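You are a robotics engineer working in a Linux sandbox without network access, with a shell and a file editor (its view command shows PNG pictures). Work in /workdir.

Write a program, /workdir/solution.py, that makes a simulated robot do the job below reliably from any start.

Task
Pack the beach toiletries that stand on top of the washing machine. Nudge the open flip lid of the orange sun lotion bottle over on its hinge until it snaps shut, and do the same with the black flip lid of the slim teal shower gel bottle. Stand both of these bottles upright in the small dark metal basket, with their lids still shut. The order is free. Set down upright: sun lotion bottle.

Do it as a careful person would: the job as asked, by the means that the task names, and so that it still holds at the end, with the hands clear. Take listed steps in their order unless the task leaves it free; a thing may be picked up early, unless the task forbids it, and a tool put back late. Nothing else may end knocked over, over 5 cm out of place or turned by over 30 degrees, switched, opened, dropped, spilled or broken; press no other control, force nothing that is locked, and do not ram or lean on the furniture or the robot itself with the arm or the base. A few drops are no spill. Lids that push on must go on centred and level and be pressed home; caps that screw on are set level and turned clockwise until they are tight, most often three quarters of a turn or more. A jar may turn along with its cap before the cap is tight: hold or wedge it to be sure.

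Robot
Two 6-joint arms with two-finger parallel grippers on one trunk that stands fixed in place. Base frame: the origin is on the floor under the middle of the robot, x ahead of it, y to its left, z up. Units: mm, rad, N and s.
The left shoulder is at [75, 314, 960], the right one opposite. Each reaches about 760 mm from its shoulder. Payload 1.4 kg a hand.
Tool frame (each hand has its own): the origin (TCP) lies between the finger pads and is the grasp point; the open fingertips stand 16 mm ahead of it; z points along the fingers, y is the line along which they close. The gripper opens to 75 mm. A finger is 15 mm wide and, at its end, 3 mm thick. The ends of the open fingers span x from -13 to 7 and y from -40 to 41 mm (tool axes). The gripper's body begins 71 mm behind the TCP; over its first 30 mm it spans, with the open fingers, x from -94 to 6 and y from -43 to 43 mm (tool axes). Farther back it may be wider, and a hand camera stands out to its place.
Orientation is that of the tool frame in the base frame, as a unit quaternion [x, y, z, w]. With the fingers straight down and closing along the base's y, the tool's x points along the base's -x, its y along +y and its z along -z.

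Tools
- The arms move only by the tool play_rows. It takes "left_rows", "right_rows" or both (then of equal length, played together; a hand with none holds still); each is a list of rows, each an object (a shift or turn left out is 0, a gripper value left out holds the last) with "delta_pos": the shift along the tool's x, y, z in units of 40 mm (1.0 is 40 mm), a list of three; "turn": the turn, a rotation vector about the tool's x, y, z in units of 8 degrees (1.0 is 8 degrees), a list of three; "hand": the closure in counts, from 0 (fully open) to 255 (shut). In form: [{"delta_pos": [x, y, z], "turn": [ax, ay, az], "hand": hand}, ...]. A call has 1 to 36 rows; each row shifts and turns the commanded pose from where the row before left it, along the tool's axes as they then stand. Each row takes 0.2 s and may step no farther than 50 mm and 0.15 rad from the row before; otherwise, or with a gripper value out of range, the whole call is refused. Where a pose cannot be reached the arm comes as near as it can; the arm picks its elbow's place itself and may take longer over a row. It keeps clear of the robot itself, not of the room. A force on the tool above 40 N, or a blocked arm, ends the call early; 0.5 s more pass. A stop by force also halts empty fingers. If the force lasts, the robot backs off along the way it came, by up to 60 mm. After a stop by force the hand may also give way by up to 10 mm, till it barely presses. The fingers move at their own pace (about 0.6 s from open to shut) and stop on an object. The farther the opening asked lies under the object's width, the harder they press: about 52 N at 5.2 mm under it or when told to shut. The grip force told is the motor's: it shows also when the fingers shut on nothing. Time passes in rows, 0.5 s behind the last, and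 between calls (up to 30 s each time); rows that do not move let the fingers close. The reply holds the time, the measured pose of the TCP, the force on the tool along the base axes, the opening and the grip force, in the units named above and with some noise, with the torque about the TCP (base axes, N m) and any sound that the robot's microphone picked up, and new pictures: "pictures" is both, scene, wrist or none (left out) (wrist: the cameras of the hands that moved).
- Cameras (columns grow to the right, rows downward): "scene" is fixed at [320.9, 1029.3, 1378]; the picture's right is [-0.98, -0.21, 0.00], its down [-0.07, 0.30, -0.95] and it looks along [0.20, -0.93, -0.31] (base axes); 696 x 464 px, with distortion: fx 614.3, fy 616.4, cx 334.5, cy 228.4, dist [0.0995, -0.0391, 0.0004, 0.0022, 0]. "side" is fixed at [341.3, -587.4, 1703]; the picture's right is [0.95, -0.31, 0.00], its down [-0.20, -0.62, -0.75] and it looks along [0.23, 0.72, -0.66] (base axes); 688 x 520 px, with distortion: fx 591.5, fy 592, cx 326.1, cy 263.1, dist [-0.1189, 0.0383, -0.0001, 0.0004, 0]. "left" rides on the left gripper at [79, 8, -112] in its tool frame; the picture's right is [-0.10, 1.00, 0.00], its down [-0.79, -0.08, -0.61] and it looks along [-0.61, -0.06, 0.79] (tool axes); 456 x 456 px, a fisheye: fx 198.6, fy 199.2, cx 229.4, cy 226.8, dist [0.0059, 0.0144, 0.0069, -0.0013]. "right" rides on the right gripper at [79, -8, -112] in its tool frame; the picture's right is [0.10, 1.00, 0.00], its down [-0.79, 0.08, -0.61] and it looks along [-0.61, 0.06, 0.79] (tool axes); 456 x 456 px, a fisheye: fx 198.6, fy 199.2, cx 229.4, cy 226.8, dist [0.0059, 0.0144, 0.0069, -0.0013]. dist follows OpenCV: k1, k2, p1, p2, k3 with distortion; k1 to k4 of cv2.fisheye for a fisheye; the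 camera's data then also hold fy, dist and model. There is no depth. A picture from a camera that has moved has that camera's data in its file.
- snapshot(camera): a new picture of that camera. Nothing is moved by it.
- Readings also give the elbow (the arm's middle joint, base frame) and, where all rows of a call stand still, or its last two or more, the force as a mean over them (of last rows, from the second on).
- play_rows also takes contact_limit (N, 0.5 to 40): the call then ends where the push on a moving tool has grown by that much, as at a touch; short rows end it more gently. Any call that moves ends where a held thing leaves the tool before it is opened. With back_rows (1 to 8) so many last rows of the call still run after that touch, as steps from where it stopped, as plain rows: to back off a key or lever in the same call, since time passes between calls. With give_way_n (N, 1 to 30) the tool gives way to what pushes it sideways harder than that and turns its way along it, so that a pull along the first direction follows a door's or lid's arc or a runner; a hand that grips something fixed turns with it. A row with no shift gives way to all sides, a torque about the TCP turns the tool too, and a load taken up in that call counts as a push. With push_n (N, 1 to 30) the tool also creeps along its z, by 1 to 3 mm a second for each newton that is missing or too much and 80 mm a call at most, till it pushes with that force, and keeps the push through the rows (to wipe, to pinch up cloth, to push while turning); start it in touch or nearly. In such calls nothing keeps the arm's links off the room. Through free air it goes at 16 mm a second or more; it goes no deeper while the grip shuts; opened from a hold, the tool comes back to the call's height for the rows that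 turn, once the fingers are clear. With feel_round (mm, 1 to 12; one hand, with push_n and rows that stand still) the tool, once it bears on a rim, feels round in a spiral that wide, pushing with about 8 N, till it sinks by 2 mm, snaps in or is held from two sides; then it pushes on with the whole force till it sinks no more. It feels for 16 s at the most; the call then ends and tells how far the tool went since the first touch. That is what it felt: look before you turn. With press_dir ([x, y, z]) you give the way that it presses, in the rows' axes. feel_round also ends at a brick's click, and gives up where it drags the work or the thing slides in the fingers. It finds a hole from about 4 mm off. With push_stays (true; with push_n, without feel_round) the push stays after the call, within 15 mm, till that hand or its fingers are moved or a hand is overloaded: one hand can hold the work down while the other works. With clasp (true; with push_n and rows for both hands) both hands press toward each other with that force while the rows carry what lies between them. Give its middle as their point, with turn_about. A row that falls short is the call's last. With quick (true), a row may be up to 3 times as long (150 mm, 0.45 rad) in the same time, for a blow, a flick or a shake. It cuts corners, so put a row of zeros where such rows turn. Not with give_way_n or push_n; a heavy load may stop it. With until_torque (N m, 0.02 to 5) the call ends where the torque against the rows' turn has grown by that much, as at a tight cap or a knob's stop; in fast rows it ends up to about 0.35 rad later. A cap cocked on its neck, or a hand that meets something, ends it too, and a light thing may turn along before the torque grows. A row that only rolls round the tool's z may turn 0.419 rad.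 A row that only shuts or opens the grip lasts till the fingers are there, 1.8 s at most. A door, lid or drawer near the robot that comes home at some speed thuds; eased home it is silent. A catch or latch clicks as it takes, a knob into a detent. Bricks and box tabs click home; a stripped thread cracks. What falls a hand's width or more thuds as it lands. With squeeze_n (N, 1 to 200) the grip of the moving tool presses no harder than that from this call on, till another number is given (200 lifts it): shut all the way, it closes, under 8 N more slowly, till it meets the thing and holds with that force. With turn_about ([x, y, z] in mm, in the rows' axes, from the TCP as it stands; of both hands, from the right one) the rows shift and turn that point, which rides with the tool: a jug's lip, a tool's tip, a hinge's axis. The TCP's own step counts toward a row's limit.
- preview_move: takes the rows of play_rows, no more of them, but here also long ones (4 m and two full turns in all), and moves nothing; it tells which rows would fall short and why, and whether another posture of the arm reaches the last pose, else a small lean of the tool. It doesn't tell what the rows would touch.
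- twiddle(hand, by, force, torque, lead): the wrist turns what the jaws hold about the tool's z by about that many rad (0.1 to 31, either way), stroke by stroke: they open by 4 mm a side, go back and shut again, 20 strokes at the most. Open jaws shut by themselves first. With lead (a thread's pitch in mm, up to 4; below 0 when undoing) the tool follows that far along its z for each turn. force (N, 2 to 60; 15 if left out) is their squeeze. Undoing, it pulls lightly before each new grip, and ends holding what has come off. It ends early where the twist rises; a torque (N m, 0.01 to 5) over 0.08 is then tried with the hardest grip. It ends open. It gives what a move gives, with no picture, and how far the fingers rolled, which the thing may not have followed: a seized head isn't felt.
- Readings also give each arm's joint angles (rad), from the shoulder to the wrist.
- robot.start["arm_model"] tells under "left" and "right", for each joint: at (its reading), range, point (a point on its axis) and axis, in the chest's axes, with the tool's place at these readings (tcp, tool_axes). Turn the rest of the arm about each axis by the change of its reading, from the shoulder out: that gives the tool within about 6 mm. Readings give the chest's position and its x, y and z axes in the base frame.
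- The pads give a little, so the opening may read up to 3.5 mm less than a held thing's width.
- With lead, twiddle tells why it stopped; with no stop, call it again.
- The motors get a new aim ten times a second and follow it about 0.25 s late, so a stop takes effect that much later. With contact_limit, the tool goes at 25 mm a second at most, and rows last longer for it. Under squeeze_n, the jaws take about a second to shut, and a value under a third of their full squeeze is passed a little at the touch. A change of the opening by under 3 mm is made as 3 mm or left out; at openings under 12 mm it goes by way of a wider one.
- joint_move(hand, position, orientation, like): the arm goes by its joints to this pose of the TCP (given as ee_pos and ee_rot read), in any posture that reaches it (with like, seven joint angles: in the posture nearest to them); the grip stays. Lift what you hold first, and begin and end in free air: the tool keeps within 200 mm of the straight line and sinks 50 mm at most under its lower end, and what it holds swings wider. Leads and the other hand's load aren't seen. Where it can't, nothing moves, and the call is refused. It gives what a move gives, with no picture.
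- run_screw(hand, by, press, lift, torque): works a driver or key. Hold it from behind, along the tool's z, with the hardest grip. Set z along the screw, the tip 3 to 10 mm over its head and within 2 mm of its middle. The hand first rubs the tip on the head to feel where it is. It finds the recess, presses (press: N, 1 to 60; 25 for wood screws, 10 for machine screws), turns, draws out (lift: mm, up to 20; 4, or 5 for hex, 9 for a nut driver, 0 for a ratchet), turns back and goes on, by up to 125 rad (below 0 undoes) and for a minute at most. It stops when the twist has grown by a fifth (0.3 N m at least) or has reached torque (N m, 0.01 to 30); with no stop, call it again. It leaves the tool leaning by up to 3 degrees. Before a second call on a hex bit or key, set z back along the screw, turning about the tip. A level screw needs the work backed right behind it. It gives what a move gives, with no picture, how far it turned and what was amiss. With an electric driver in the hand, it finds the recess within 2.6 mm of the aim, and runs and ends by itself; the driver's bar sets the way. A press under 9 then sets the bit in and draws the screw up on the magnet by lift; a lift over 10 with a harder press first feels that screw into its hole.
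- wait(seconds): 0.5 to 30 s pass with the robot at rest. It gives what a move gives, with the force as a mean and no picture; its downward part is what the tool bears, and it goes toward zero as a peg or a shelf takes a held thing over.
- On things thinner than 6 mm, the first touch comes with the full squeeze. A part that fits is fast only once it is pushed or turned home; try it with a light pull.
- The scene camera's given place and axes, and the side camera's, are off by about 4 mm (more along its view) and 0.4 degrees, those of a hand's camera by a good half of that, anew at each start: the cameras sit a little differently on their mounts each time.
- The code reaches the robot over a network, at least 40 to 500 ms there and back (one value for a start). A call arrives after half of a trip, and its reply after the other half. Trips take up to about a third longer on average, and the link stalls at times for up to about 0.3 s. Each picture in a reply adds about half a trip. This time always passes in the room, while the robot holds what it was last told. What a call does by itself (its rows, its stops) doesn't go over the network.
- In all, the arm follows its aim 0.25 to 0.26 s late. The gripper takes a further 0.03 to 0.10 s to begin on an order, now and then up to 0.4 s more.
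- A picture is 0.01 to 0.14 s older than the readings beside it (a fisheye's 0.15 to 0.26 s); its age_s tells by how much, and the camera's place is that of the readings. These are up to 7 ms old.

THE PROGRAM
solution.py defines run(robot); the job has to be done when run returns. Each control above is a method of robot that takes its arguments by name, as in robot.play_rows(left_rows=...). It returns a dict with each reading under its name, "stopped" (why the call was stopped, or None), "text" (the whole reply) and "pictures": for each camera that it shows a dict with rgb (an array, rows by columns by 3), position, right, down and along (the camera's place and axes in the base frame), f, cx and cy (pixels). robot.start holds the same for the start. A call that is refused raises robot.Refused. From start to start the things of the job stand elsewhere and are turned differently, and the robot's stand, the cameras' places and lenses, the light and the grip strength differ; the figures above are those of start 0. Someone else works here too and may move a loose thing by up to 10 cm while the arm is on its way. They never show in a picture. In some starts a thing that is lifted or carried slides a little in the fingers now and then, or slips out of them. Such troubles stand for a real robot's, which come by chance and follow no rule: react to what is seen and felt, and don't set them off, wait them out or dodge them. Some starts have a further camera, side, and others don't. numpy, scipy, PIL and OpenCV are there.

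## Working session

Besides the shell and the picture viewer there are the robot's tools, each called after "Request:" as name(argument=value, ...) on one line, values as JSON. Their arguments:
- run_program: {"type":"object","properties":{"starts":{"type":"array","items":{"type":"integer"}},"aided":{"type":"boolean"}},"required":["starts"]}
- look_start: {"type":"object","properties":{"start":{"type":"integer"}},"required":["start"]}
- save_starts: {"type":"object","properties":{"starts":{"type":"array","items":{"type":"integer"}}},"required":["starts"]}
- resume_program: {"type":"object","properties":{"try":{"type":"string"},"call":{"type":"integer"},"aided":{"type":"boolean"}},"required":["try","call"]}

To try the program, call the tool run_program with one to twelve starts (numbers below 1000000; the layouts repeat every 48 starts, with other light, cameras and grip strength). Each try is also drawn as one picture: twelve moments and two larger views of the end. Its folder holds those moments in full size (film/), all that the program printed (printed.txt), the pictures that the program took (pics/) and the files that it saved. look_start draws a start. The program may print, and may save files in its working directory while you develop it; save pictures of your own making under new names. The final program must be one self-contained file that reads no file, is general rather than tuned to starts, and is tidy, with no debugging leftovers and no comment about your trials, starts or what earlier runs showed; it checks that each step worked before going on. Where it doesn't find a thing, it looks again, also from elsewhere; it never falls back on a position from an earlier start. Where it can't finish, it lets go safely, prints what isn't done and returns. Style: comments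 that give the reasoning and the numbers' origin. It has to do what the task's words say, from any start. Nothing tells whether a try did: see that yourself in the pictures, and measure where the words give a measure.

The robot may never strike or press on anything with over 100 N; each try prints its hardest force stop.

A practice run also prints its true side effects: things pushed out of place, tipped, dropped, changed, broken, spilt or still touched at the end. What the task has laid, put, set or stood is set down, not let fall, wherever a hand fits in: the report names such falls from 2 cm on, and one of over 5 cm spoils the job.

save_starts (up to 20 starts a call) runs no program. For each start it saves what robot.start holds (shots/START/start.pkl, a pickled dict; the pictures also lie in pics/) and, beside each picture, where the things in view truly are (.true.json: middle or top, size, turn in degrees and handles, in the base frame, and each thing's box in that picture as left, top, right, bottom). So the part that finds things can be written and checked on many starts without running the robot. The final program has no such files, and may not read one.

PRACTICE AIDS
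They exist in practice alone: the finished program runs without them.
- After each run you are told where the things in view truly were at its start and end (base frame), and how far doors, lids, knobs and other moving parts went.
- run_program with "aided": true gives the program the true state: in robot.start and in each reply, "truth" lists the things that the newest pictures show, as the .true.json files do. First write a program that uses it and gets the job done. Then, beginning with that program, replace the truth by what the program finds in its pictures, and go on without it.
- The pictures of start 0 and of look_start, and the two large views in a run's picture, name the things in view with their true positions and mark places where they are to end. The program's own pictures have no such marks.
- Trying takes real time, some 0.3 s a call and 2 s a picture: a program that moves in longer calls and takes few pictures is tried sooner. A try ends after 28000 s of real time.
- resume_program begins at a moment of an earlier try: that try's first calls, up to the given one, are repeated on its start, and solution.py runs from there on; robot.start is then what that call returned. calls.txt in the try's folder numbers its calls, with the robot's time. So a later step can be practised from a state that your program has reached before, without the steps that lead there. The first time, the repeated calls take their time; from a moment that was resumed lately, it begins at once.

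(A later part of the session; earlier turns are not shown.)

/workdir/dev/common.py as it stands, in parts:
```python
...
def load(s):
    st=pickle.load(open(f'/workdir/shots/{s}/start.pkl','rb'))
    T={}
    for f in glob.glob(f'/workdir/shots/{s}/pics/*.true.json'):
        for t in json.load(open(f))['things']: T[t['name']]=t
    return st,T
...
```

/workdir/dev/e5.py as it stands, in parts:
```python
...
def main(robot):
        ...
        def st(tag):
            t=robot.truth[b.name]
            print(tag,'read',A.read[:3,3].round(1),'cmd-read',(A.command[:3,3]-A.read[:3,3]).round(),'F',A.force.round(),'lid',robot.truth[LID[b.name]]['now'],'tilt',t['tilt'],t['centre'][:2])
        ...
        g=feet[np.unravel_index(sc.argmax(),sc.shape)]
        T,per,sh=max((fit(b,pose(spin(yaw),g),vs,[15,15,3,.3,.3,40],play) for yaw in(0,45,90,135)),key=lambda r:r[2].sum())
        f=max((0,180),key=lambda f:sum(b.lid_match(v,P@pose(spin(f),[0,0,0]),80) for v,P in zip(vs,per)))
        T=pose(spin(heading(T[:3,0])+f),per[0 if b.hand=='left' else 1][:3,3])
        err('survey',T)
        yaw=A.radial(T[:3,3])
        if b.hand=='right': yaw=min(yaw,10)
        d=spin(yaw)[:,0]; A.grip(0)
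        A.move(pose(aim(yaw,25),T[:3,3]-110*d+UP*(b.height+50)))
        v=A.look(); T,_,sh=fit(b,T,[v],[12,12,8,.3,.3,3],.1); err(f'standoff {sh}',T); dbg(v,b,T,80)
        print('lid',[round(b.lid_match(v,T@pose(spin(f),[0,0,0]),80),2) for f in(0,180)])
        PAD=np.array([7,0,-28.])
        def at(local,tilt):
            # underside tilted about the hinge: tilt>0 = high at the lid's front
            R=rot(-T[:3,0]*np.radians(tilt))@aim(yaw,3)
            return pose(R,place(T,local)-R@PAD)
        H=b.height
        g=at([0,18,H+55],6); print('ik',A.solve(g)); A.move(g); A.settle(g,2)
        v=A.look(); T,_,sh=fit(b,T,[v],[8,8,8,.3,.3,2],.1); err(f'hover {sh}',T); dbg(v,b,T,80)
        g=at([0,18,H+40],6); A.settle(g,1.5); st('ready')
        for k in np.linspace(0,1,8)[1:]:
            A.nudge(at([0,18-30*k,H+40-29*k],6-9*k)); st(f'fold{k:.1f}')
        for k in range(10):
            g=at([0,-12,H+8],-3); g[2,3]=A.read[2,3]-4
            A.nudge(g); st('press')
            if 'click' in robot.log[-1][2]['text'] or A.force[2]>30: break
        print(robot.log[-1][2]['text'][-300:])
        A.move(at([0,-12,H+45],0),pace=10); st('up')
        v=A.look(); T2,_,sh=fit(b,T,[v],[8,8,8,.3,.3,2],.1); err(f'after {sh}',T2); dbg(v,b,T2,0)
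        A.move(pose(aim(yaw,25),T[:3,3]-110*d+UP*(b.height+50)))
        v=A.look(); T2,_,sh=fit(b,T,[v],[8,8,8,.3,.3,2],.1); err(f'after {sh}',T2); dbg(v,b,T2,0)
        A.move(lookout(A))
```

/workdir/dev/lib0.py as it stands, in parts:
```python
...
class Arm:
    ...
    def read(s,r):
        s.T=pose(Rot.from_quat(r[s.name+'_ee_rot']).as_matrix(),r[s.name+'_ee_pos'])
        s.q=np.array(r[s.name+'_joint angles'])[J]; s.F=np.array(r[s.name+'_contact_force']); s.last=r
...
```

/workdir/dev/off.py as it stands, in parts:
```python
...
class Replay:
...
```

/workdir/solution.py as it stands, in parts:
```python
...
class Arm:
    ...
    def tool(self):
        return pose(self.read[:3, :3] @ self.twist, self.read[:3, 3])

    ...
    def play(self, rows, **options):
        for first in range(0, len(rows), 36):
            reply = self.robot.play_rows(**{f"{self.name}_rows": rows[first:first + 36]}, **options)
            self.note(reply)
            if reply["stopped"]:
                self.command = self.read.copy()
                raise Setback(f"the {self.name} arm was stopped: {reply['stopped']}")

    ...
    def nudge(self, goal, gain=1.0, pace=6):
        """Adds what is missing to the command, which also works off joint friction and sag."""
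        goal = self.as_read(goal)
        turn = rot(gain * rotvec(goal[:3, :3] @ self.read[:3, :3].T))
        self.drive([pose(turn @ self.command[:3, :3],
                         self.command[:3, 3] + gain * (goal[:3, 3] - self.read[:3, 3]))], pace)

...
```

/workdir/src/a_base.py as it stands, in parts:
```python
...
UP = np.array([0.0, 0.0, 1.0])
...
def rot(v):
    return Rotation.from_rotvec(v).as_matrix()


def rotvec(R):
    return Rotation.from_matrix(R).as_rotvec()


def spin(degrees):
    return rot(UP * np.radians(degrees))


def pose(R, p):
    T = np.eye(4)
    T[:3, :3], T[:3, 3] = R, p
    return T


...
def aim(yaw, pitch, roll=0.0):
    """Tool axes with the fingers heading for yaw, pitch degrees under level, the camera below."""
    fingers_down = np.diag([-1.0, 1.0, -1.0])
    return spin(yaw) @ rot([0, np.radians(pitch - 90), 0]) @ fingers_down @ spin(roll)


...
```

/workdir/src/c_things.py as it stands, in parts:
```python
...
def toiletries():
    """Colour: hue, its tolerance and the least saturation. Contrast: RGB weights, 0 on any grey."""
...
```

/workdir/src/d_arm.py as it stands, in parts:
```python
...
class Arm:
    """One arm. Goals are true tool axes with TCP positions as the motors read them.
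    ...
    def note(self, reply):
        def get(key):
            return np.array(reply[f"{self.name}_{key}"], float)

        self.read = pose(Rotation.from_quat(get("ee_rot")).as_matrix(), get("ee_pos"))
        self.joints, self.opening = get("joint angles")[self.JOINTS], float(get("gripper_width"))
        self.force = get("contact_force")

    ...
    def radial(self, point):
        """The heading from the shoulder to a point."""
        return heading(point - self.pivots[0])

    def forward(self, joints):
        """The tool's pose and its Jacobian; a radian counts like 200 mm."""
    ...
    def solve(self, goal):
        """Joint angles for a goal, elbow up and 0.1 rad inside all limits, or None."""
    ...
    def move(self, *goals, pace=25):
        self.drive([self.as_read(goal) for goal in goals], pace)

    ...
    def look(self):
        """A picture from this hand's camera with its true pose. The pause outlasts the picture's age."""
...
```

```bash
cd /workdir/dev; cat > t4.py <<'EOF'
from off import *
import sys
np.set_printoptions(suppress=True,linewidth=200)
log=pickle.load(open(f'/workdir/runs/{sys.argv[1]}/log.pkl','rb'))
R=Replay(log); arms={n:Arm(R,n) for n in('left','right')}
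for i,(n,k,r) in enumerate(log):
    if n!='play_rows': continue
    for nm,A in arms.items():
        if nm+'_rows' in k:
            for row in k[nm+'_rows']:
                C=A.command
                A.command=pose(C[:3,:3]@rot(np.radians(8)*np.array(row.get('turn',[0,0,0]))),C[:3,3]+C[:3,:3]@np.array(row.get('delta_pos',[0,0,0]))*40)
            A.note(r)
            if int(sys.argv[2])<=i<=int(sys.argv[3]):
                q=A.joints.copy()
                F0,_=A.forward(q); G=A.command@np.linalg.inv(A.read)@F0
                for _ in range(20):
                    T,J=A.forward(q); q=q+np.linalg.solve(J,np.r_[G[:3,3]-T[:3,3],200*rotvec(G[:3,:3]@T[:3,:3].T)])
                T,J=A.forward(A.joints)
                tau=J[:3].T@A.force/1000+J[3:].T@np.array(r[nm+'_wrist_torque'])/200
                lid=[t['now'] for t in r['truth'] if ('orange' if nm=='left' else 'teal') in t['name']]
                print(i,nm[0],'dq',(q-A.joints).round(3),'tau',tau.round(2),'F',A.force.round(1),'M',r[nm+'_wrist_torque'],lid)
EOF
python t4.py 008_start0 14 35; cat ../runs/008_start0/printed.txt | head -12
```

```text
14 l dq [-0.005  0.01  -0.007 -0.011 -0.006  0.003] tau [ 0.22 -0.67  0.03 -0.   -0.07  0.03] F [-2.4 -0.8  0.9] M [0.0, 0.09, 0.05] [80.0]
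15 l dq [-0.004  0.01  -0.004 -0.012 -0.007 -0.001] tau [ 0.45 -0.29 -0.33 -0.11 -0.11 -0.01] F [ 0.5 -0.8  0.8] M [0.04, 0.11, 0.03] [80.0]
18 l dq [-0.006  0.013  0.01  -0.011 -0.009 -0.005] tau [ 0.2  -1.4  -1.14 -0.55 -0.06  0.01] F [-0.2 -0.4  2.7] M [0.01, 0.09, 0.01] [80.0]
19 l dq [-0.005  0.011  0.002  0.002 -0.006 -0.006] tau [-0.1  -0.82 -1.01 -0.41  0.07  0.02] F [1.3 0.3 2. ] M [-0.03, 0.12, 0.03] [80.0]
20 l dq [ 0.005  0.014  0.01  -0.011  0.011 -0.009] tau [ 0.04 -0.87 -0.67 -0.32 -0.06  0.02] F [-0.3  0.   1.7] M [-0.02, 0.07, -0.06] [80.0]
21 l dq [ 0.006  0.015  0.013 -0.016  0.01  -0.008] tau [ 0.06 -1.   -0.79 -0.35 -0.04  0.05] F [-0.2 -0.1  2.1] M [-0.05, 0.14, -0.02] [77.5]
22 l dq [ 0.003  0.015  0.012  0.     0.008 -0.01 ] tau [-0.68 -1.17 -0.6  -0.36  0.16 -0.01] F [-1.8  1.1  2. ] M [-0.04, 0.05, -0.04] [64.7]
23 l dq [ 0.004  0.014  0.012  0.011  0.009 -0.008] tau [-0.48 -1.63 -1.38 -0.76  0.12  0.02] F [-0.2  0.9  2.9] M [-0.05, -0.07, -0.03] [38.1]
24 l dq [ 0.003  0.014  0.006  0.003  0.006 -0.005] tau [-0.43 -0.86 -0.81 -0.43  0.09 -0.03] F [0.2 0.9 1.6] M [-0.01, -0.03, -0.06] [11.7]
25 l dq [ 0.003  0.014  0.009 -0.008  0.004 -0.009] tau [-0.74 -0.88 -0.69 -0.38  0.18 -0.03] F [-0.4  1.4  1.6] M [-0.03, -0.01, -0.06] [9.4]
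26 l dq [ 0.004  0.016  0.01  -0.002  0.003 -0.01 ] tau [-0.88 -1.48 -1.05 -0.56  0.23 -0.07] F [-0.9  1.6  2.8] M [-0.01, 0.08, -0.05] [8.0]
27 l dq [ 0.001  0.016  0.012  0.01  -0.003 -0.002] tau [-0.54 -1.59 -1.3  -0.66  0.15 -0.04] F [-0.2  1.   3.1] M [-0.02, 0.08, -0.02] [8.0]
28 l dq [ 0.001  0.015  0.013  0.023 -0.004  0.   ] tau [ 0.02 -1.68 -1.46 -0.68  0.03 -0.02] F [ 0.3 -0.1  3.5] M [0.01, 0.18, 0.05] [7.9]
29 l dq [ 0.     0.017  0.015  0.034 -0.005  0.005] tau [ 0.34 -1.31 -1.43 -0.61 -0.06 -0.01] F [ 1.5 -0.6  2.9] M [0.02, 0.15, 0.06] [7.9]
30 l dq [ 0.     0.018  0.013  0.051 -0.007  0.005] tau [ 0.02 -1.58 -1.48 -0.71  0.   -0.08] F [0.7 0.  3.2] M [0.07, 0.1, 0.01] [7.8]
31 l dq [ 0.     0.02   0.012  0.063 -0.005  0.008] tau [ 0.28 -1.62 -0.93 -0.61 -0.06  0.  ] F [-1.8 -0.7  2.7] M [0.02, -0.04, 0.03] [7.8]
32 l dq [-0.     0.022  0.012  0.075 -0.006  0.01 ] tau [ 0.07 -1.87 -1.3  -0.73  0.01 -0.03] F [-1.1 -0.3  3.4] M [0.03, 0.04, 0.05] [7.7]
33 l dq [-0.001  0.025  0.015  0.08  -0.007  0.006] tau [-0.31 -1.33 -1.13 -0.59  0.11 -0.05] F [0.  0.5 2.5] M [0.02, 0.01, 0.03] [7.7]
34 l dq [ 0.001  0.027  0.018  0.086 -0.005  0.002] tau [ 0.17 -1.69 -1.49 -0.77  0.03  0.01] F [ 0.3 -0.5  3.2] M [0.01, 0.01, 0.12] [7.7]
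35 l dq [ 0.001  0.031  0.022  0.086 -0.005 -0.003] tau [-0.16 -1.68 -1.41 -0.73  0.08 -0.05] F [0.  0.2 3.2] M [0.03, 0.04, 0.05] [7.6]
survey err [ 4.9 -1.3  2.6] yaw 1.2 twist [-1.2  2.3  0.3]
standoff [0.71428571] err [-4.   0.5  7.9] yaw 2.3 twist [-1.1  2.2  0.7]
lid [np.float64(0.42), np.float64(0.32)]
ik [-0.16989227  0.26724319  1.94084244 -0.62286151  1.47534108  0.11572249]
hover [0.74561404] err [-7.7  0.4  9.5] yaw 2.3 twist [-1.8  2.2  0.3]
ready read [ 612.9  374.2 1057.6] cmd-read [ 0.  2. -7.] F [1. 0. 2.] lid 80.0 tilt 0 [593.0, 353.0]
fold0.1 read [ 612.9  372.7 1054.6] cmd-read [  0.  -0. -10.] F [-0.  0.  2.] lid 80.0 tilt 0 [593.0, 353.0]
fold0.3 read [ 613.6  366.5 1048.9] cmd-read [  0.  -1. -10.] F [-0. -0.  2.] lid 77.5 tilt 0 [593.0, 353.0]
fold0.4 read [ 614.5  359.9 1047.7] cmd-read [ -1.   0. -14.] F [-2.  1.  2.] lid 64.7 tilt 0 [593.0, 353.0]
fold0.6 read [ 614.6  357.4 1041.9] cmd-read [ -1.  -0. -16.] F [-0.  1.  3.] lid 38.1 tilt 3 [593.0, 357.0]
fold0.7 read [ 613.1  352.6 1031.3] cmd-read [ -0.  -0. -11.] F [0. 1. 2.] lid 11.7 tilt 2 [593.0, 351.0]
fold0.9 read [ 614.6  348.1 1030.7] cmd-read [ -0.  -0. -10.] F [-0.  1.  2.] lid 9.4 tilt 0 [593.0, 353.0]
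```

```bash
cd /workdir; python - <<'EOF'
s=open('dev/e5.py').read()
a=s.index("        for k in range(10):"); b=s.index("        print(robot.log[-1][2]['text'][-300:])")
s=s[:a]+'''        if b.hand=='left':
          for k in range(14):
            g=at([0,-12,H+8],-3); g[2,3]=A.read[2,3]-10
            A.nudge(g); st('press')
            if 'click' in robot.log[-1][2]['text'] or A.force[2]>30: break
        else:
          for f in (5,10,15,20):
            A.play([{}]*10,push_n=f,press_dir=[1,0,0]); st(f'push{f}'); print('pitch',np.degrees(np.arcsin(-A.tool[2,2])).round(1))
            if 'click' in robot.log[-1][2]['text'] or A.force[2]>30: break
'''+s[b:]
s=s.replace("print(robot.log[-1][2]['text'][-300:])","print(robot.log[-1][2]['text'][-120:])").replace("; st(f'fold{k:.1f}')","")
open('dev/e5.py','w').write(s)
EOF
cat src/[a-d]*.py dev/rec.py dev/e5.py > solution.py
```

```text
(no output)
```

Request:
run_program(starts=[0], aided=true)

```text
start 0: the program crashed; ended at 41 s after 37 calls; force stops 0; side effects: none; picture: runs/009_start0/film.png
truly, at the start (base frame, mm): orange sun lotion bottle flip lid middle [593.0, 368.0, 1016.0], turned to 80.0 degrees (shut 0.0, open 150.0); teal shower gel bottle flip lid middle [674.0, -169.0, 1036.0], turned to 80.0 degrees (shut 0.0, open 150.0); sun lotion bottle middle [593.0, 353.0, 926.0], turned 2.0 degrees; top basket top [673.0, 124.0, 854.0], turned -166.0 degrees; shower gel bottle middle [667.0, -182.0, 936.0], turned -28.0 degrees; washing machine start button middle [544.0, -175.0, 760.0], slid to -0.0 (shut 0.0, open 2.0); tumble dryer water tank middle [598.0, -362.0, 768.0], slid to 0.0 (shut 0.0, open 200.0); tumble dryer program dial middle [516.0, -545.0, 776.0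], turned to 0.0 degrees (shut 0.0, open 315.0); washing machine power button middle [544.0, -70.0, 760.0], slid to -0.0 (shut 0.0, open 2.0); washing machine program dial middle [536.0, 85.0, 776.0], turned to 0.0 degrees (shut 0.0, open 315.0); tumble dryer power button middle [524.0, -700.0, 760.0], slid to -0.0 (shut 0.0, open 2.0)
truly, at the end (base frame, mm): orange sun lotion bottle flip lid middle [592.0, 348.0, 1008.0], turned to 8.1 degrees (shut 0.0, open 150.0); teal shower gel bottle flip lid middle [674.0, -169.0, 1036.0], turned to 80.0 degrees (shut 0.0, open 150.0); sun lotion bottle middle [592.0, 350.0, 926.0], turned 2.0 degrees; top basket top [673.0, 124.0, 854.0], turned -166.0 degrees; shower gel bottle middle [667.0, -182.0, 936.0], turned -28.0 degrees; laundry liquid bottle cap middle [830.0, 250.0, 1043.0], turned -90.0 degrees; laundry liquid bottle middle [830.0, 250.0, 950.0], turned -90.0 degrees; washing machine soap drawer middle [627.0, 266.0, 770.0], slid to 0.0 (shut 0.0, open 200.0); wire basket middle [673.0, 124.0, 902.0], turned -166.0 degrees; fabric conditioner bottle cap middle [830.0, 110.0, 1043.0], turned -90.0 degrees; fabric conditioner bottle middle [830.0, 110.0, 950.0], turned -90.0 degrees; washing machine program dial middle [536.0, 85.0, 776.0], turned to 0.0 degrees (shut 0.0, open 315.0); washing machine start button middle [544.0, -175.0, 760.0], slid to -0.0 (shut 0.0, open 2.0); tumble dryer water tank middle [598.0, -362.0, 768.0], slid to 0.0 (shut 0.0, open 200.0); washing machine power button middle [544.0, -70.0, 760.0], slid to -0.0 (shut 0.0, open 2.0)
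truly, parts that move: orange sun lotion bottle flip lid turns from 0 (shut) to 150 (open) degrees: 80 at the start, 6.6 to 80 on the way, 8.1 at the end; teal shower gel bottle flip lid turns from 0 (shut) to 150 (open) degrees: 80 at the start, 80 to 80 on the way, 80 at the end; washing machine start button slides from 0 (shut) to 2 (open) mm: -0 at the start, -0 to -0 on the way, -0 at the end; tumble dryer water tank slides from 0 (shut) to 200 (open) mm: 0 at the start, 0 to 0 on the way, 0 at the end; tumble dryer program dial turns from 0 (shut) to 315 (open) degrees: 0 at the start, 0 to 0 on the way, 0 at the end; washing machine power button slides from 0 (shut) to 2 (open) mm: -0 at the start, -0 to -0 on the way, -0 at the end; washing machine program dial turns from 0 (shut) to 315 (open) degrees: 0 at the start, 0 to 0 on the way, 0 at the end; tumble dryer power button slides from 0 (shut) to 2 (open) mm: -0 at the start, -0 to -0 on the way, -0 at the end
F [0. 0. 0.] lid 80.0 tilt 0 [593.0, 353.0]
press read [ 616.9  343.3 1030.9] cmd-read [ -2.  -1. -22.] F [-1.  0.  4.] lid 7.9 tilt 2 [595.0, 349.0]
press read [ 616.8  342.9 1030.5] cmd-read [ -4.  -0. -32.] F [-0. -1.  0.] lid 7.6 tilt 2 [595.0, 349.0]
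press read [ 617.2  343.8 1029.9] cmd-read [ -6.  -0. -41.] F [-2. -0.  3.] lid 7.5 tilt 3 [595.0, 349.0]
press read [ 617.2  344.7 1029.1] cmd-read [ -9.  -1. -50.] F [-3. -0.  3.] lid 7.3 tilt 3 [595.0, 349.0]
press read [ 617.1  343.3 1028.8] cmd-read [-11.  -1. -60.] F [-0. -0.  6.] lid 7.3 tilt 3 [595.0, 349.0]
press read [ 617.3  344.  1028. ] cmd-read [-13.  -1. -69.] F [-2. -0.  6.] lid 7.2 tilt 3 [595.0, 349.0]
press read [ 617.3  344.4 1027.7] cmd-read [-16.  -1. -79.] F [-2. -1.  9.] lid 7.1 tilt 3 [595.0, 349.0]
press read [ 617.4  344.3 1027. ] cmd-read [-19.  -2. -88.] F [-2. -0. 10.] lid 6.9 tilt 3 [595.0, 349.0]
press read [ 617.8  343.5 1026.4] cmd-read [-22.  -2. -98.] F [-4. -1. 11.] lid 6.7 tilt 3 [595.0, 349.0]
press read [ 618.7  343.3 1025.9] cmd-read [ -25.   -1. -107.] F [-4. -1. 12.] lid 6.6 tilt 3 [596.0, 349.0]
   [call 37 t=40.9] {'stops so far': 1, 'stopped in row 2 (left hand)': 'the arm was blocked (hand on something outside); the commanded pose is now the measured one'} stopped in row 2 (left hand): the arm was blocked (hand on something outside); the commanded pose is now the measured one
Traceback (most recent call last):
  File "solution.py", line 560, in run
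    try: main(robot)
         ~~~~^^^^^^^
  File "solution.py", line 606, in main
    A.nudge(g); st('press')
    ~~~~~~~^^^
  File "solution.py", line 503, in nudge
    self.drive([pose(turn @ self.command[:3, :3],
    ~~~~~~~~~~^^^^^^^^^^^^^^^^^^^^^^^^^^^^^^^^^^^
  File "solution.py", line 494, in drive
    self.play(rows)
    ~~~~~~~~~^^^^^^
  File "solution.py", line 481, in play
    raise Setback(f"the {self.name} arm was stopped: {reply['stopped']}")
<run_path>.Setback: the left arm was stopped: stopped in row 2 (left hand): the arm was blocked (hand on something outside); the commanded pose is now the measured one
```

```bash
cd /workdir/dev; python t4.py 009_start0 24 37; python - <<'EOF'
import pickle
L=pickle.load(open('/workdir/runs/009_start0/log.pkl','rb'))
m=L[0][2]['arm_model']['left']
for k in m: print(k,m[k])
print(L[-1][2]['text'])
print(L[-2][2]['text'][:330])
EOF
```

```text
24 l dq [ 0.004  0.012  0.006  0.003  0.013 -0.008] tau [-0.54 -0.54 -1.36 -0.47  0.12 -0.02] F [3.7 1.5 1.8] M [-0.05, 0.14, -0.09] [9.7]
25 l dq [ 0.004  0.015  0.003 -0.003  0.009 -0.009] tau [-0.35 -1.14 -0.69 -0.38  0.07  0.01] F [-1.2  0.6  2.1] M [-0.05, 0.06, -0.04] [8.1]
26 l dq [ 0.005  0.018  0.007 -0.006  0.003 -0.011] tau [-0.54 -1.35 -0.73 -0.39  0.13  0.02] F [-1.7  0.9  2.6] M [-0.08, 0.15, -0.04] [8.0]
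27 l dq [ 0.001  0.021  0.011  0.026 -0.003 -0.005] tau [-0.08 -2.16 -1.65 -0.85  0.03  0.03] F [-0.6  0.1  4.2] M [-0.06, 0.14, 0.0] [7.9]
28 l dq [-0.002  0.024  0.012  0.057 -0.005  0.001] tau [ 0.32 -0.19 -0.01 -0.01 -0.03  0.01] F [-0.5 -0.8  0.4] M [0.02, 0.07, 0.1] [7.6]
29 l dq [-0.001  0.028  0.016  0.082 -0.002  0.002] tau [ 0.15 -1.45 -0.59 -0.39 -0.03 -0.01] F [-2.5 -0.5  2.6] M [0.01, 0.13, 0.02] [7.5]
30 l dq [0.001 0.033 0.022 0.096 0.002 0.004] tau [ 0.13 -1.86 -0.79 -0.53 -0.04 -0.05] F [-3.1 -0.5  3.3] M [0.05, 0.14, 0.01] [7.3]
31 l dq [0.    0.042 0.028 0.108 0.002 0.002] tau [ 0.17 -2.89 -2.35 -1.15 -0.06 -0.  ] F [-0.1 -0.3  5.8] M [-0.01, 0.24, -0.01] [7.3]
32 l dq [0.    0.049 0.033 0.123 0.002 0.001] tau [ 0.02 -3.35 -2.31 -1.21  0.   -0.04] F [-1.9 -0.2  6.5] M [0.01, 0.28, 0.01] [7.2]
33 l dq [0.001 0.057 0.036 0.141 0.001 0.001] tau [ 0.29 -4.76 -3.44 -1.82 -0.04 -0.02] F [-2.  -0.8  9.1] M [0.01, 0.29, 0.07] [7.1]
34 l dq [0.001 0.065 0.038 0.16  0.002 0.   ] tau [-0.12 -4.85 -3.41 -1.76  0.08  0.03] F [-2.4 -0.1  9.5] M [-0.08, 0.43, 0.07] [6.9]
35 l dq [ 0.001  0.073  0.041  0.179  0.005 -0.001] tau [ 0.08 -5.52 -3.45 -1.87  0.02 -0.02] F [-4.5 -0.6 10.6] M [-0.02, 0.5, 0.06] [6.7]
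36 l dq [-0.     0.077  0.044  0.207  0.005 -0.   ] tau [ 0.33 -6.09 -4.09 -2.17 -0.09  0.03] F [-3.7 -0.9 11.8] M [-0.06, 0.53, 0.01] [6.6]
37 l dq [ 0.001  0.088  0.056  0.256  0.011 -0.008] tau [ 0.32 -0.51 -0.41 -0.28 -0.09  0.05] F [-0.1 -0.6  0.7] M [-0.02, -0.12, 0.01] [8.1]
at [-0.75695, 0.48328, 0.0, 1.59157, 1.05069, 1.57865, -0.75433]
range [[-2.58309, 3.01942], [-1.53589, 2.05949], [0.0, 0.0], [0.03491, 3.05433], [-1.53589, 1.53589], [0.03491, 3.10669], [-2.05949, 2.05949]]
point [[60.0, 300.0, -40.9], [74.6, 313.7, 0.0], [74.6, 313.7, 0.0], [163.7, 398.0, 233.8], [340.7, 565.2, 168.0], [370.3, 593.2, 94.6], [341.8, 566.6, 58.7]]
axis [[0.0, 0.0, -1.0], [-0.6868, 0.7269, 0.0], [0.0, 0.0, 0.0], [-0.6868, 0.7269, 0.0], [-0.6868, 0.7269, 0.0], [0.7268, 0.6867, 0.016], [-0.0063, -0.0167, 0.9998]]
slides [False, False, False, False, False, False, False]
tcp [298.6, 568.7, -72.6]
tool_axes [[-1.0, -0.0027, -0.0063], [-0.0028, 0.9999, 0.0167], [0.0063, 0.0167, -0.9998]]
time: 40.9
left_ee_pos: [621.0, 343.7, 1038.4]
left_ee_rot: [-0.007, 0.686, 0.036, 0.726]
left_contact_force: [-0.1, -0.6, 0.7]
left_wrist_torque: [-0.02, -0.12, 0.01]
left_gripper_width: 0.0
left_grasp_force: 40.4
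left_joint angles: [-0.08, 0.349, 0.0, 2.049, -0.885, 1.552, -0.038]
left_elbow: [169.9, 308.9, 1208.0]
right_ee_pos: [398.8, -261.7, 1115.7]
right_ee_rot: [-0.158, 0.914, 0.066, 0.369]
right_contact_force: [-0.7, 0.3, 0.7]
right_wrist_torque: [-0.04, -0.01, 0.03]
right_gripper_width: 75.0
right_grasp_force: 0.0
right_joint angles: [0.037, -0.157, 0.0, 1.562, 0.993, 1.358, -0.222]
right_elbow: [39.1, -301.1, 1221.0]
left joints allow a turn about the tool's z of: [1.92, -2.094]
chest position: [0.0, 0.1, 960.1]
chest axes: [[1.0, 0.0, 0.0], [0.0, 1.0, 0.0], [0.0, 0.0, 1.0]]
stops so far: 1
stopped in row 2 (left hand): the arm was blocked (hand on something outside); the commanded pose is now the measured one
time: 39.4
left_ee_pos: [618.7, 343.3, 1025.9]
left_ee_rot: [-0.006, 0.7, 0.039, 0.713]
left_contact_force: [-3.7, -0.9, 11.8]
left_wrist_torque: [-0.06, 0.53, 0.01]
left_gripper_width: 0.0
left_grasp_force: 39.8
left_joint angles: [-0.079, 0.353, 0.0, 2.059, -0.862, 1.555, -0.045]
left_elbow: [171.1, 308.9, 1208.1]
right_ee_pos
```

View /workdir/runs/009_start0/film.png

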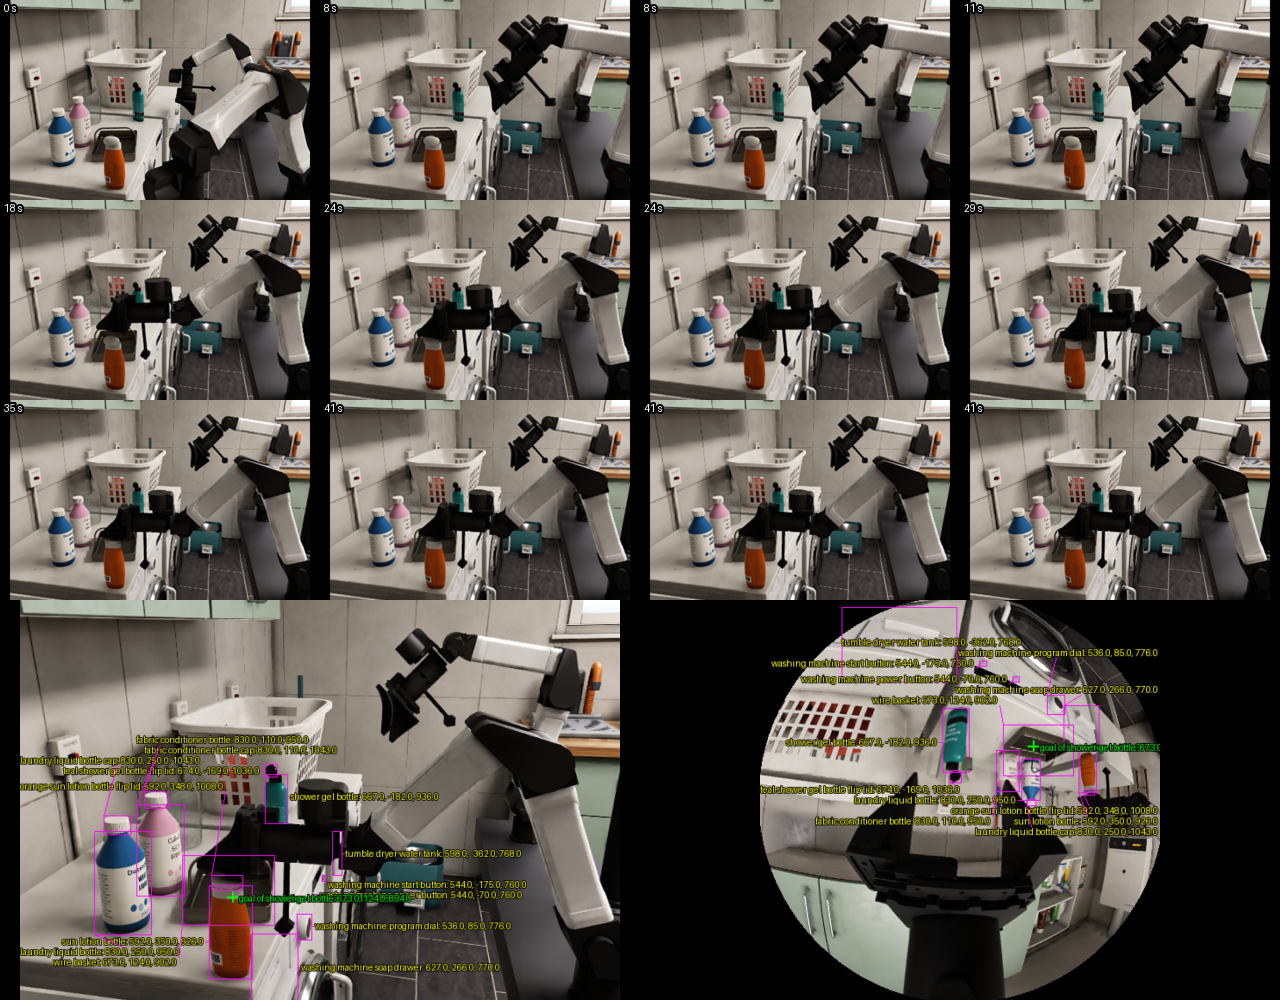

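```bash
cd /workdir; cat > solution.py <<'EOF'
import numpy as np
from scipy.spatial.transform import Rotation as Ro
def run(robot):
    print(list(robot.start.keys()))
    def st(tag,r):
        T={t['name']:t for t in r['truth']}
        R=Ro.from_quat(r['left_ee_rot']).as_matrix()
        print(tag,r['time'],r['left_ee_pos'],'pitch',np.degrees(np.arcsin(-R[2,2])).round(1),r['left_contact_force'],T['orange sun lotion bottle flip lid']['now'],T['sun lotion bottle']['tilt'],r['stopped'],r['text'].split('chest axes')[1][55:])
    for f in (5,10,15,20,25,30):
        r=robot.play_rows(left_rows=[{}]*15,push_n=f,press_dir=[1,0,0]); st(f,r)
        if r['stopped']: break
EOF
```

```text
(no output)
```

Request:
resume_program(try="009_start0", call=26, aided=true)

```text
start 0: the program ran to its end; ended at 41 s after 3 calls; force stops 0; side effects: none; picture: runs/010_start0/film.png
truly, at the start (base frame, mm): orange sun lotion bottle flip lid middle [593.0, 368.0, 1016.0], turned to 80.0 degrees (shut 0.0, open 150.0); teal shower gel bottle flip lid middle [674.0, -169.0, 1036.0], turned to 80.0 degrees (shut 0.0, open 150.0); sun lotion bottle middle [593.0, 353.0, 926.0], turned 2.0 degrees; top basket top [673.0, 124.0, 854.0], turned -166.0 degrees; shower gel bottle middle [667.0, -182.0, 936.0], turned -28.0 degrees; washing machine start button middle [544.0, -175.0, 760.0], slid to -0.0 (shut 0.0, open 2.0); tumble dryer water tank middle [598.0, -362.0, 768.0], slid to 0.0 (shut 0.0, open 200.0); tumble dryer program dial middle [516.0, -545.0, 776.0], turned to 0.0 degrees (shut 0.0, open 315.0); washing machine power button middle [544.0, -70.0, 760.0], slid to -0.0 (shut 0.0, open 2.0); washing machine program dial middle [536.0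, 85.0, 776.0], turned to 0.0 degrees (shut 0.0, open 315.0); tumble dryer power button middle [524.0, -700.0, 760.0], slid to -0.0 (shut 0.0, open 2.0)
truly, at the end (base frame, mm): orange sun lotion bottle flip lid middle [609.0, 351.0, 1008.0], turned to 8.1 degrees (shut 0.0, open 150.0); teal shower gel bottle flip lid middle [674.0, -169.0, 1036.0], turned to 80.0 degrees (shut 0.0, open 150.0); sun lotion bottle middle [609.0, 351.0, 926.0], turned 1.0 degrees; top basket top [673.0, 124.0, 854.0], turned -166.0 degrees; shower gel bottle middle [667.0, -182.0, 936.0], turned -28.0 degrees; laundry liquid bottle cap middle [830.0, 250.0, 1043.0], turned -90.0 degrees; laundry liquid bottle middle [830.0, 250.0, 950.0], turned -90.0 degrees; washing machine soap drawer middle [627.0, 266.0, 770.0], slid to 0.0 (shut 0.0, open 200.0); wire basket middle [673.0, 124.0, 902.0], turned -166.0 degrees; fabric conditioner bottle cap middle [830.0, 110.0, 1043.0], turned -90.0 degrees; fabric conditioner bottle middle [830.0, 110.0, 950.0], turned -90.0 degrees; washing machine program dial middle [536.0, 85.0, 776.0], turned to 0.0 degrees (shut 0.0, open 315.0); washing machine start button middle [544.0, -175.0, 760.0], slid to -0.0 (shut 0.0, open 2.0); tumble dryer water tank middle [598.0, -362.0, 768.0], slid to 0.0 (shut 0.0, open 200.0); washing machine power button middle [544.0, -70.0, 760.0], slid to -0.0 (shut 0.0, open 2.0)
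truly, parts that move: orange sun lotion bottle flip lid turns from 0 (shut) to 150 (open) degrees: 80 at the start, 7.4 to 80 on the way, 8.1 at the end; teal shower gel bottle flip lid turns from 0 (shut) to 150 (open) degrees: 80 at the start, 80 to 80 on the way, 80 at the end; washing machine start button slides from 0 (shut) to 2 (open) mm: -0 at the start, -0 to -0 on the way, -0 at the end; tumble dryer water tank slides from 0 (shut) to 200 (open) mm: 0 at the start, 0 to 0 on the way, 0 at the end; tumble dryer program dial turns from 0 (shut) to 315 (open) degrees: 0 at the start, 0 to 0 on the way, 0 at the end; washing machine power button slides from 0 (shut) to 2 (open) mm: -0 at the start, -0 to -0 on the way, -0 at the end; washing machine program dial turns from 0 (shut) to 315 (open) degrees: 0 at the start, 0 to 0 on the way, 0 at the end; tumble dryer power button slides from 0 (shut) to 2 (open) mm: -0 at the start, -0 to -0 on the way, -0 at the end
['stopped', 'text', 'time', 'left_ee_pos', 'left_ee_rot', 'left_contact_force', 'left_wrist_torque', 'left_gripper_width', 'left_grasp_force', 'left_joint angles', 'left_elbow', 'right_ee_pos', 'right_ee_rot', 'right_contact_force', 'right_wrist_torque', 'right_gripper_width', 'right_grasp_force', 'right_joint angles', 'right_elbow', "left joints allow a turn about the tool's z of", 'chest position', 'chest axes', 'truth', 'pictures', 'arm_model']
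5 33.0 [618.4, 345.2, 1032.3] pitch -3.8 [-0.6, 0.0, 5.0] 7.6 3 None 1.0]]
10 36.6 [620.9, 346.9, 1033.6] pitch -10.3 [-2.9, 0.2, 8.5] 7.4 1 None .0001, 1.0]]
15 40.7 [619.9, 350.1, 1051.6] pitch -21.5 [-0.1, 0.1, 1.0] 8.1 0 stopped in row 15 (left hand): the arm was blocked (hand on something outside); the commanded pose is now the measured one tops so far: 1
stopped in row 15 (left hand): the arm was blocked (hand on something outside); the commanded pose is now the measured one
```

```bash
cd /workdir/dev; cat > lay.py <<'EOF'
import json,glob,pickle,numpy as np
def layouts():
    L={}
    for s in range(36):
        T={}
        for f in glob.glob(f'/workdir/shots/{s}/pics/*.true.json'):
            for t in json.load(open(f))['things']: T[t['name']]=t
        L[s]=T
    return L
EOF
cat > t5.py <<'EOF'
from off import *
from lay import layouts
log=pickle.load(open('/workdir/runs/009_start0/log.pkl','rb'))
R=Replay(log); arms={n:Arm(R,n) for n in('left','right')}
for A in arms.values(): A.joints=np.array([0,0.3,1.9,-0.5,1.57,0])
L=layouts()
rows=[]
for s,T in L.items():
    out=f'{s:2d} '
    for b in toiletries():
        if b.name not in T: out+='missing '; continue
        A=arms[b.hand]; c=np.array(T[b.name]['centre']); P=np.array([c[0],c[1],850+b.height+8])
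        rad=A.radial(P); D=np.linalg.norm((P-A.pivots[1])[:2])
        def best(pitches,offs,pad):
            res=[]
            for p in pitches:
                for o in offs:
                    Rm=aim(rad+o,p); q=A.solve(pose(Rm,P-Rm@pad))
                    if q is None: continue
                    Tt,J=A.forward(q)
                    Jc=J[:3]+np.cross(J[3:].T/200,Rm@pad).T
                    res.append((np.abs(Jc[2,3:]).max(),p,o))
            return '%3.0f(p%2d,o%3d)'%min(res) if res else '     none    '
        out+=f'| {c[0]:.0f},{c[1]:4.0f} D{D:.0f} '+best(range(0,70,5),[0],np.array([7,0,16.]))+best([0],range(-90,1,5),np.array([7,0,-28.]))+best([10,20,30,40,50],range(-80,1,10),np.array([7,0,16.]))
    bk=T.get('top basket'); dial=T.get('washing machine program dial')
    print(out,'| B',bk and bk['top'][:2],dial and dial['pivot'][:2])
EOF
python t5.py
```

```text
 0 | 593, 353 D520 105(p55,o  0) 99(p 0,o-65) 92(p40,o-50)| 667,-182 D599 181(p35,o  0)104(p 0,o-65)128(p20,o-50) | B [673.0, 124.0] [546.0, 85.0]
 1 | 521, 198 D461  62(p65,o  0) 94(p 0,o-65) 70(p50,o-60)| 613,-286 D533 126(p50,o  0)100(p 0,o-65)105(p10,o-60) | B [603.0, -1.0] [496.0, -15.0]
 2 | 682, 348 D608 164(p40,o  0)104(p 0,o-65)104(p10,o-60)| 584,-135 D530 126(p50,o  0)100(p 0,o-65)106(p10,o-60) | B [592.0, 96.0] [496.0, 85.0]
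 3 | 562, 295 D488  84(p60,o  0) 96(p 0,o-65) 72(p50,o-50)| 517,-117 D474  84(p60,o  0) 95(p 0,o-65) 72(p50,o-50) | B [587.0, 99.0] [496.0, 85.0]
 4 | 599, 175 D542 126(p50,o  0)100(p 0,o-65) 92(p40,o-50)| 650,-156 D588 164(p40,o  0)103(p 0,o-65)102(p10,o-60) | B [596.0, 35.0] [496.0, 35.0]
 5 | 657, 276 D584 145(p45,o  0)103(p 0,o-65)101(p10,o-60)| 538,-166 D477  84(p60,o  0) 96(p 0,o-65) 72(p50,o-50) | B [606.0, 47.0] [496.0, 35.0]
 6 | 668, 235 D599 164(p40,o  0)103(p 0,o-65)103(p10,o-60)| 693,-189 D623 196(p30,o  0)117(p 0,o-60)144(p10,o-50) | B [590.0, 47.0] [496.0, 85.0]
 7 | 609, 174 D552 126(p50,o  0)101(p 0,o-65)104(p10,o-60)| 622,-254 D544 145(p45,o  0)101(p 0,o-65)103(p10,o-60) | B [649.0, -31.0] [546.0, -15.0]
 8 | 674, 232 D605 164(p40,o  0)104(p 0,o-65)103(p10,o-60)| 700,-161 D635 196(p30,o  0)130(p 0,o-55)145(p10,o-50) | B [590.0, 16.0] [496.0, -15.0]
 9 | 630, 337 D556 126(p50,o  0)101(p 0,o-65)102(p10,o-60)| 709,-123 D653 211(p25,o  0)154(p 0,o-45)178(p10,o-40) | B [595.0, 124.0] [496.0, 85.0]
10 | 559, 328 D485  84(p60,o  0) 96(p 0,o-65) 72(p50,o-50)| 596, -82 D560 145(p45,o  0)101(p 0,o-65)101(p10,o-60) | B [594.0, 137.0] [496.0, 85.0]
11 | 600, 238 D531 105(p55,o  0) 99(p 0,o-65) 92(p40,o-50)| 696,-225 D621 181(p35,o  0)117(p 0,o-60)144(p10,o-50) | B [592.0, 3.0] [496.0, 35.0]
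12 | 575, 204 D512 105(p55,o  0) 98(p 0,o-65) 91(p40,o-50)| 631,-214 D558 145(p45,o  0)101(p 0,o-65)101(p10,o-60) | B [585.0, 41.0] [496.0, -15.0]
13 | 700, 157 D645 197(p30,o  0)130(p 0,o-55)145(p10,o-50)| 581,-216 D508 105(p55,o  0) 98(p 0,o-65) 91(p40,o-50) | B [695.0, -42.0] [546.0, 35.0]
14 | 561, 248 D491  84(p60,o  0) 96(p 0,o-65) 72(p50,o-50)| 537,-157 D479  84(p60,o  0) 96(p 0,o-65) 72(p50,o-50) | B [595.0, 27.0] [496.0, 35.0]
15 | 528, 191 D470  62(p65,o  0) 94(p 0,o-65) 70(p50,o-60)| 572,-148 D515 126(p50,o  0) 99(p 0,o-65) 91(p40,o-50) | B [584.0, 8.0] [496.0, -15.0]
16 | 548, 161 D497  84(p60,o  0) 97(p 0,o-65) 73(p50,o-50)| 521,-188 D455  62(p65,o  0) 94(p 0,o-65) 71(p50,o-50) | B [596.0, -34.0] [496.0, -15.0]
17 | 723, 235 D653 197(p30,o  0)142(p 0,o-50)146(p10,o-50)| 582,-160 D521 126(p50,o  0) 99(p 0,o-65)107(p30,o-50) | B [660.0, 40.0] [546.0, -15.0]
18 | 582, 310 D507 105(p55,o  0) 98(p 0,o-65) 91(p40,o-50)| 722,-113 D669 211(p25,o  0)165(p 0,o-40)178(p10,o-40) | B [626.0, 157.0] [546.0, 85.0]
19 | 628, 201 D565 145(p45,o  0)101(p 0,o-65)101(p10,o-60)| 581,-123 D531 126(p50,o  0)100(p 0,o-65)106(p10,o-60) | B [609.0, 41.0] [496.0, 35.0]
20 | 736, 244 D665 211(p25,o  0)154(p 0,o-45)178(p10,o-40)| 577,-252 D499 105(p55,o  0) 97(p 0,o-65) 91(p40,o-50) | B [592.0, -14.0] [496.0, -15.0]
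21 | 670, 190 D608 164(p40,o  0)104(p 0,o-65)103(p10,o-60)| 625,-217 D551 145(p45,o  0)101(p 0,o-65)102(p10,o-60) | B [633.0, -31.0] [546.0, 35.0]
22 | 680, 251 D609 164(p40,o  0)104(p 0,o-65)104(p10,o-60)| 682,-208 D609 181(p35,o  0)104(p 0,o-65)143(p10,o-50) | B [604.0, 94.0] [496.0, 35.0]
23 | 695, 214 D628 181(p35,o  0)117(p 0,o-60)144(p10,o-50)| 640,-221 D566 145(p45,o  0)102(p 0,o-65)100(p10,o-60) | B [593.0, 11.0] [496.0, 35.0]
24 | 697, 295 D623 181(p35,o  0)105(p 0,o-65)144(p10,o-50)| 647,-236 D571 164(p40,o  0)102(p 0,o-65)100(p10,o-60) | B [651.0, 70.0] [546.0, 35.0]
25 | 740, 249 D669 211(p25,o  0)154(p 0,o-45)178(p10,o-40)| 671,-261 D592 164(p40,o  0)103(p 0,o-65)103(p10,o-60) | B [585.0, -34.0] [496.0, -15.0]
26 | 589, 128 D547 126(p50,o  0)100(p 0,o-65)105(p10,o-60)| 660,-260 D581 164(p40,o  0)103(p 0,o-65)101(p10,o-60) | B [599.0, -29.0] [496.0, -15.0]
27 | 564, 203 D502  84(p60,o  0) 97(p 0,o-65) 73(p50,o-50)| 530,-183 D465  84(p60,o  0) 95(p 0,o-65) 72(p50,o-50) | B [618.0, -11.0] [496.0, 35.0]
28 | 570, 273 D497  84(p60,o  0) 97(p 0,o-65) 73(p50,o-50)| 687,-188 D617 181(p35,o  0)117(p 0,o-60)144(p10,o-50) | B [618.0, -50.0] [496.0, 35.0]
29 | 526, 236 D458  62(p65,o  0) 93(p 0,o-65) 70(p50,o-60)| 665,-184 D596 181(p35,o  0)104(p 0,o-65)103(p10,o-60) | B [597.0, 19.0] [496.0, 35.0]
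30 | 560, 241 D491  84(p60,o  0) 96(p 0,o-65) 72(p50,o-50)| 680,-237 D603 181(p35,o  0)104(p 0,o-65)143(p10,o-50) | B [599.0, -61.0] [496.0, -15.0]
31 | 730, 220 D662 197(p30,o  0)154(p 0,o-45)178(p10,o-40)| 704,-173 D637 196(p30,o  0)130(p 0,o-55)145(p10,o-50) | B [645.0, 45.0] [546.0, 35.0]
32 | 647, 214 D581 145(p45,o  0)102(p 0,o-65)100(p10,o-60)| 653,-140 D595 164(p40,o  0)103(p 0,o-65)103(p10,o-60) | B [685.0, -21.0] [546.0, -15.0]
33 | 542, 192 D483  84(p60,o  0) 96(p 0,o-65) 72(p50,o-50)| 583,-117 D535 126(p50,o  0)100(p 0,o-65)105(p10,o-60) | B [614.0, 54.0] [496.0, 35.0]
34 | 738, 246 D667 211(p25,o  0)154(p 0,o-45)178(p10,o-40)| 591,-282 D511 126(p50,o  0) 98(p 0,o-65) 91(p40,o-50) | B [611.0, -83.0] [496.0, -15.0]
35 | 612, 310 D537 126(p50,o  0)100(p 0,o-65) 92(p40,o-50)| 710,-131 D652 211(p25,o  0)154(p 0,o-45)178(p10,o-40) | B [607.0, 107.0] [496.0, 35.0]
```

```bash
cd /workdir; python - <<'EOF'
s=open('dev/e5.py').read()
a=s.index("        if b.hand=='left':\n          for k in range(14)"); b=s.index("        print(robot.log[-1][2]['text'][-120:])")
s=s[:a]+'''        try:
          for k in range(16):
            g=at([0,-12,H+8],-3); g[2,3]=A.read[2,3]-6
            A.nudge(g); st('press')
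            if 'click' in robot.log[-1][2]['text'] or A.force[2]>33: break
        except Setback as e: st('blocked')
'''+s[b:]
s=s.replace("        PAD=np.array([7,0,-28.])","        yaw=A.radial(T[:3,3])-62; d=spin(yaw)[:,0]; A.move(pose(aim(yaw,15),T[:3,3]-60*d+UP*(b.height+70)))\n        PAD=np.array([7,0,-28.])")
s=s.replace("pose(aim(yaw,25),T[:3,3]-110*d+UP*(b.height+50)))\n        v=A.look(); T2","pose(aim(yaw,15),T[:3,3]-60*d+UP*(b.height+70)))\n        v=A.look(); T2")
open('dev/e5.py','w').write(s)
EOF
cat src/[a-d]*.py dev/rec.py dev/e5.py > solution.py
```

```text
(no output)
```

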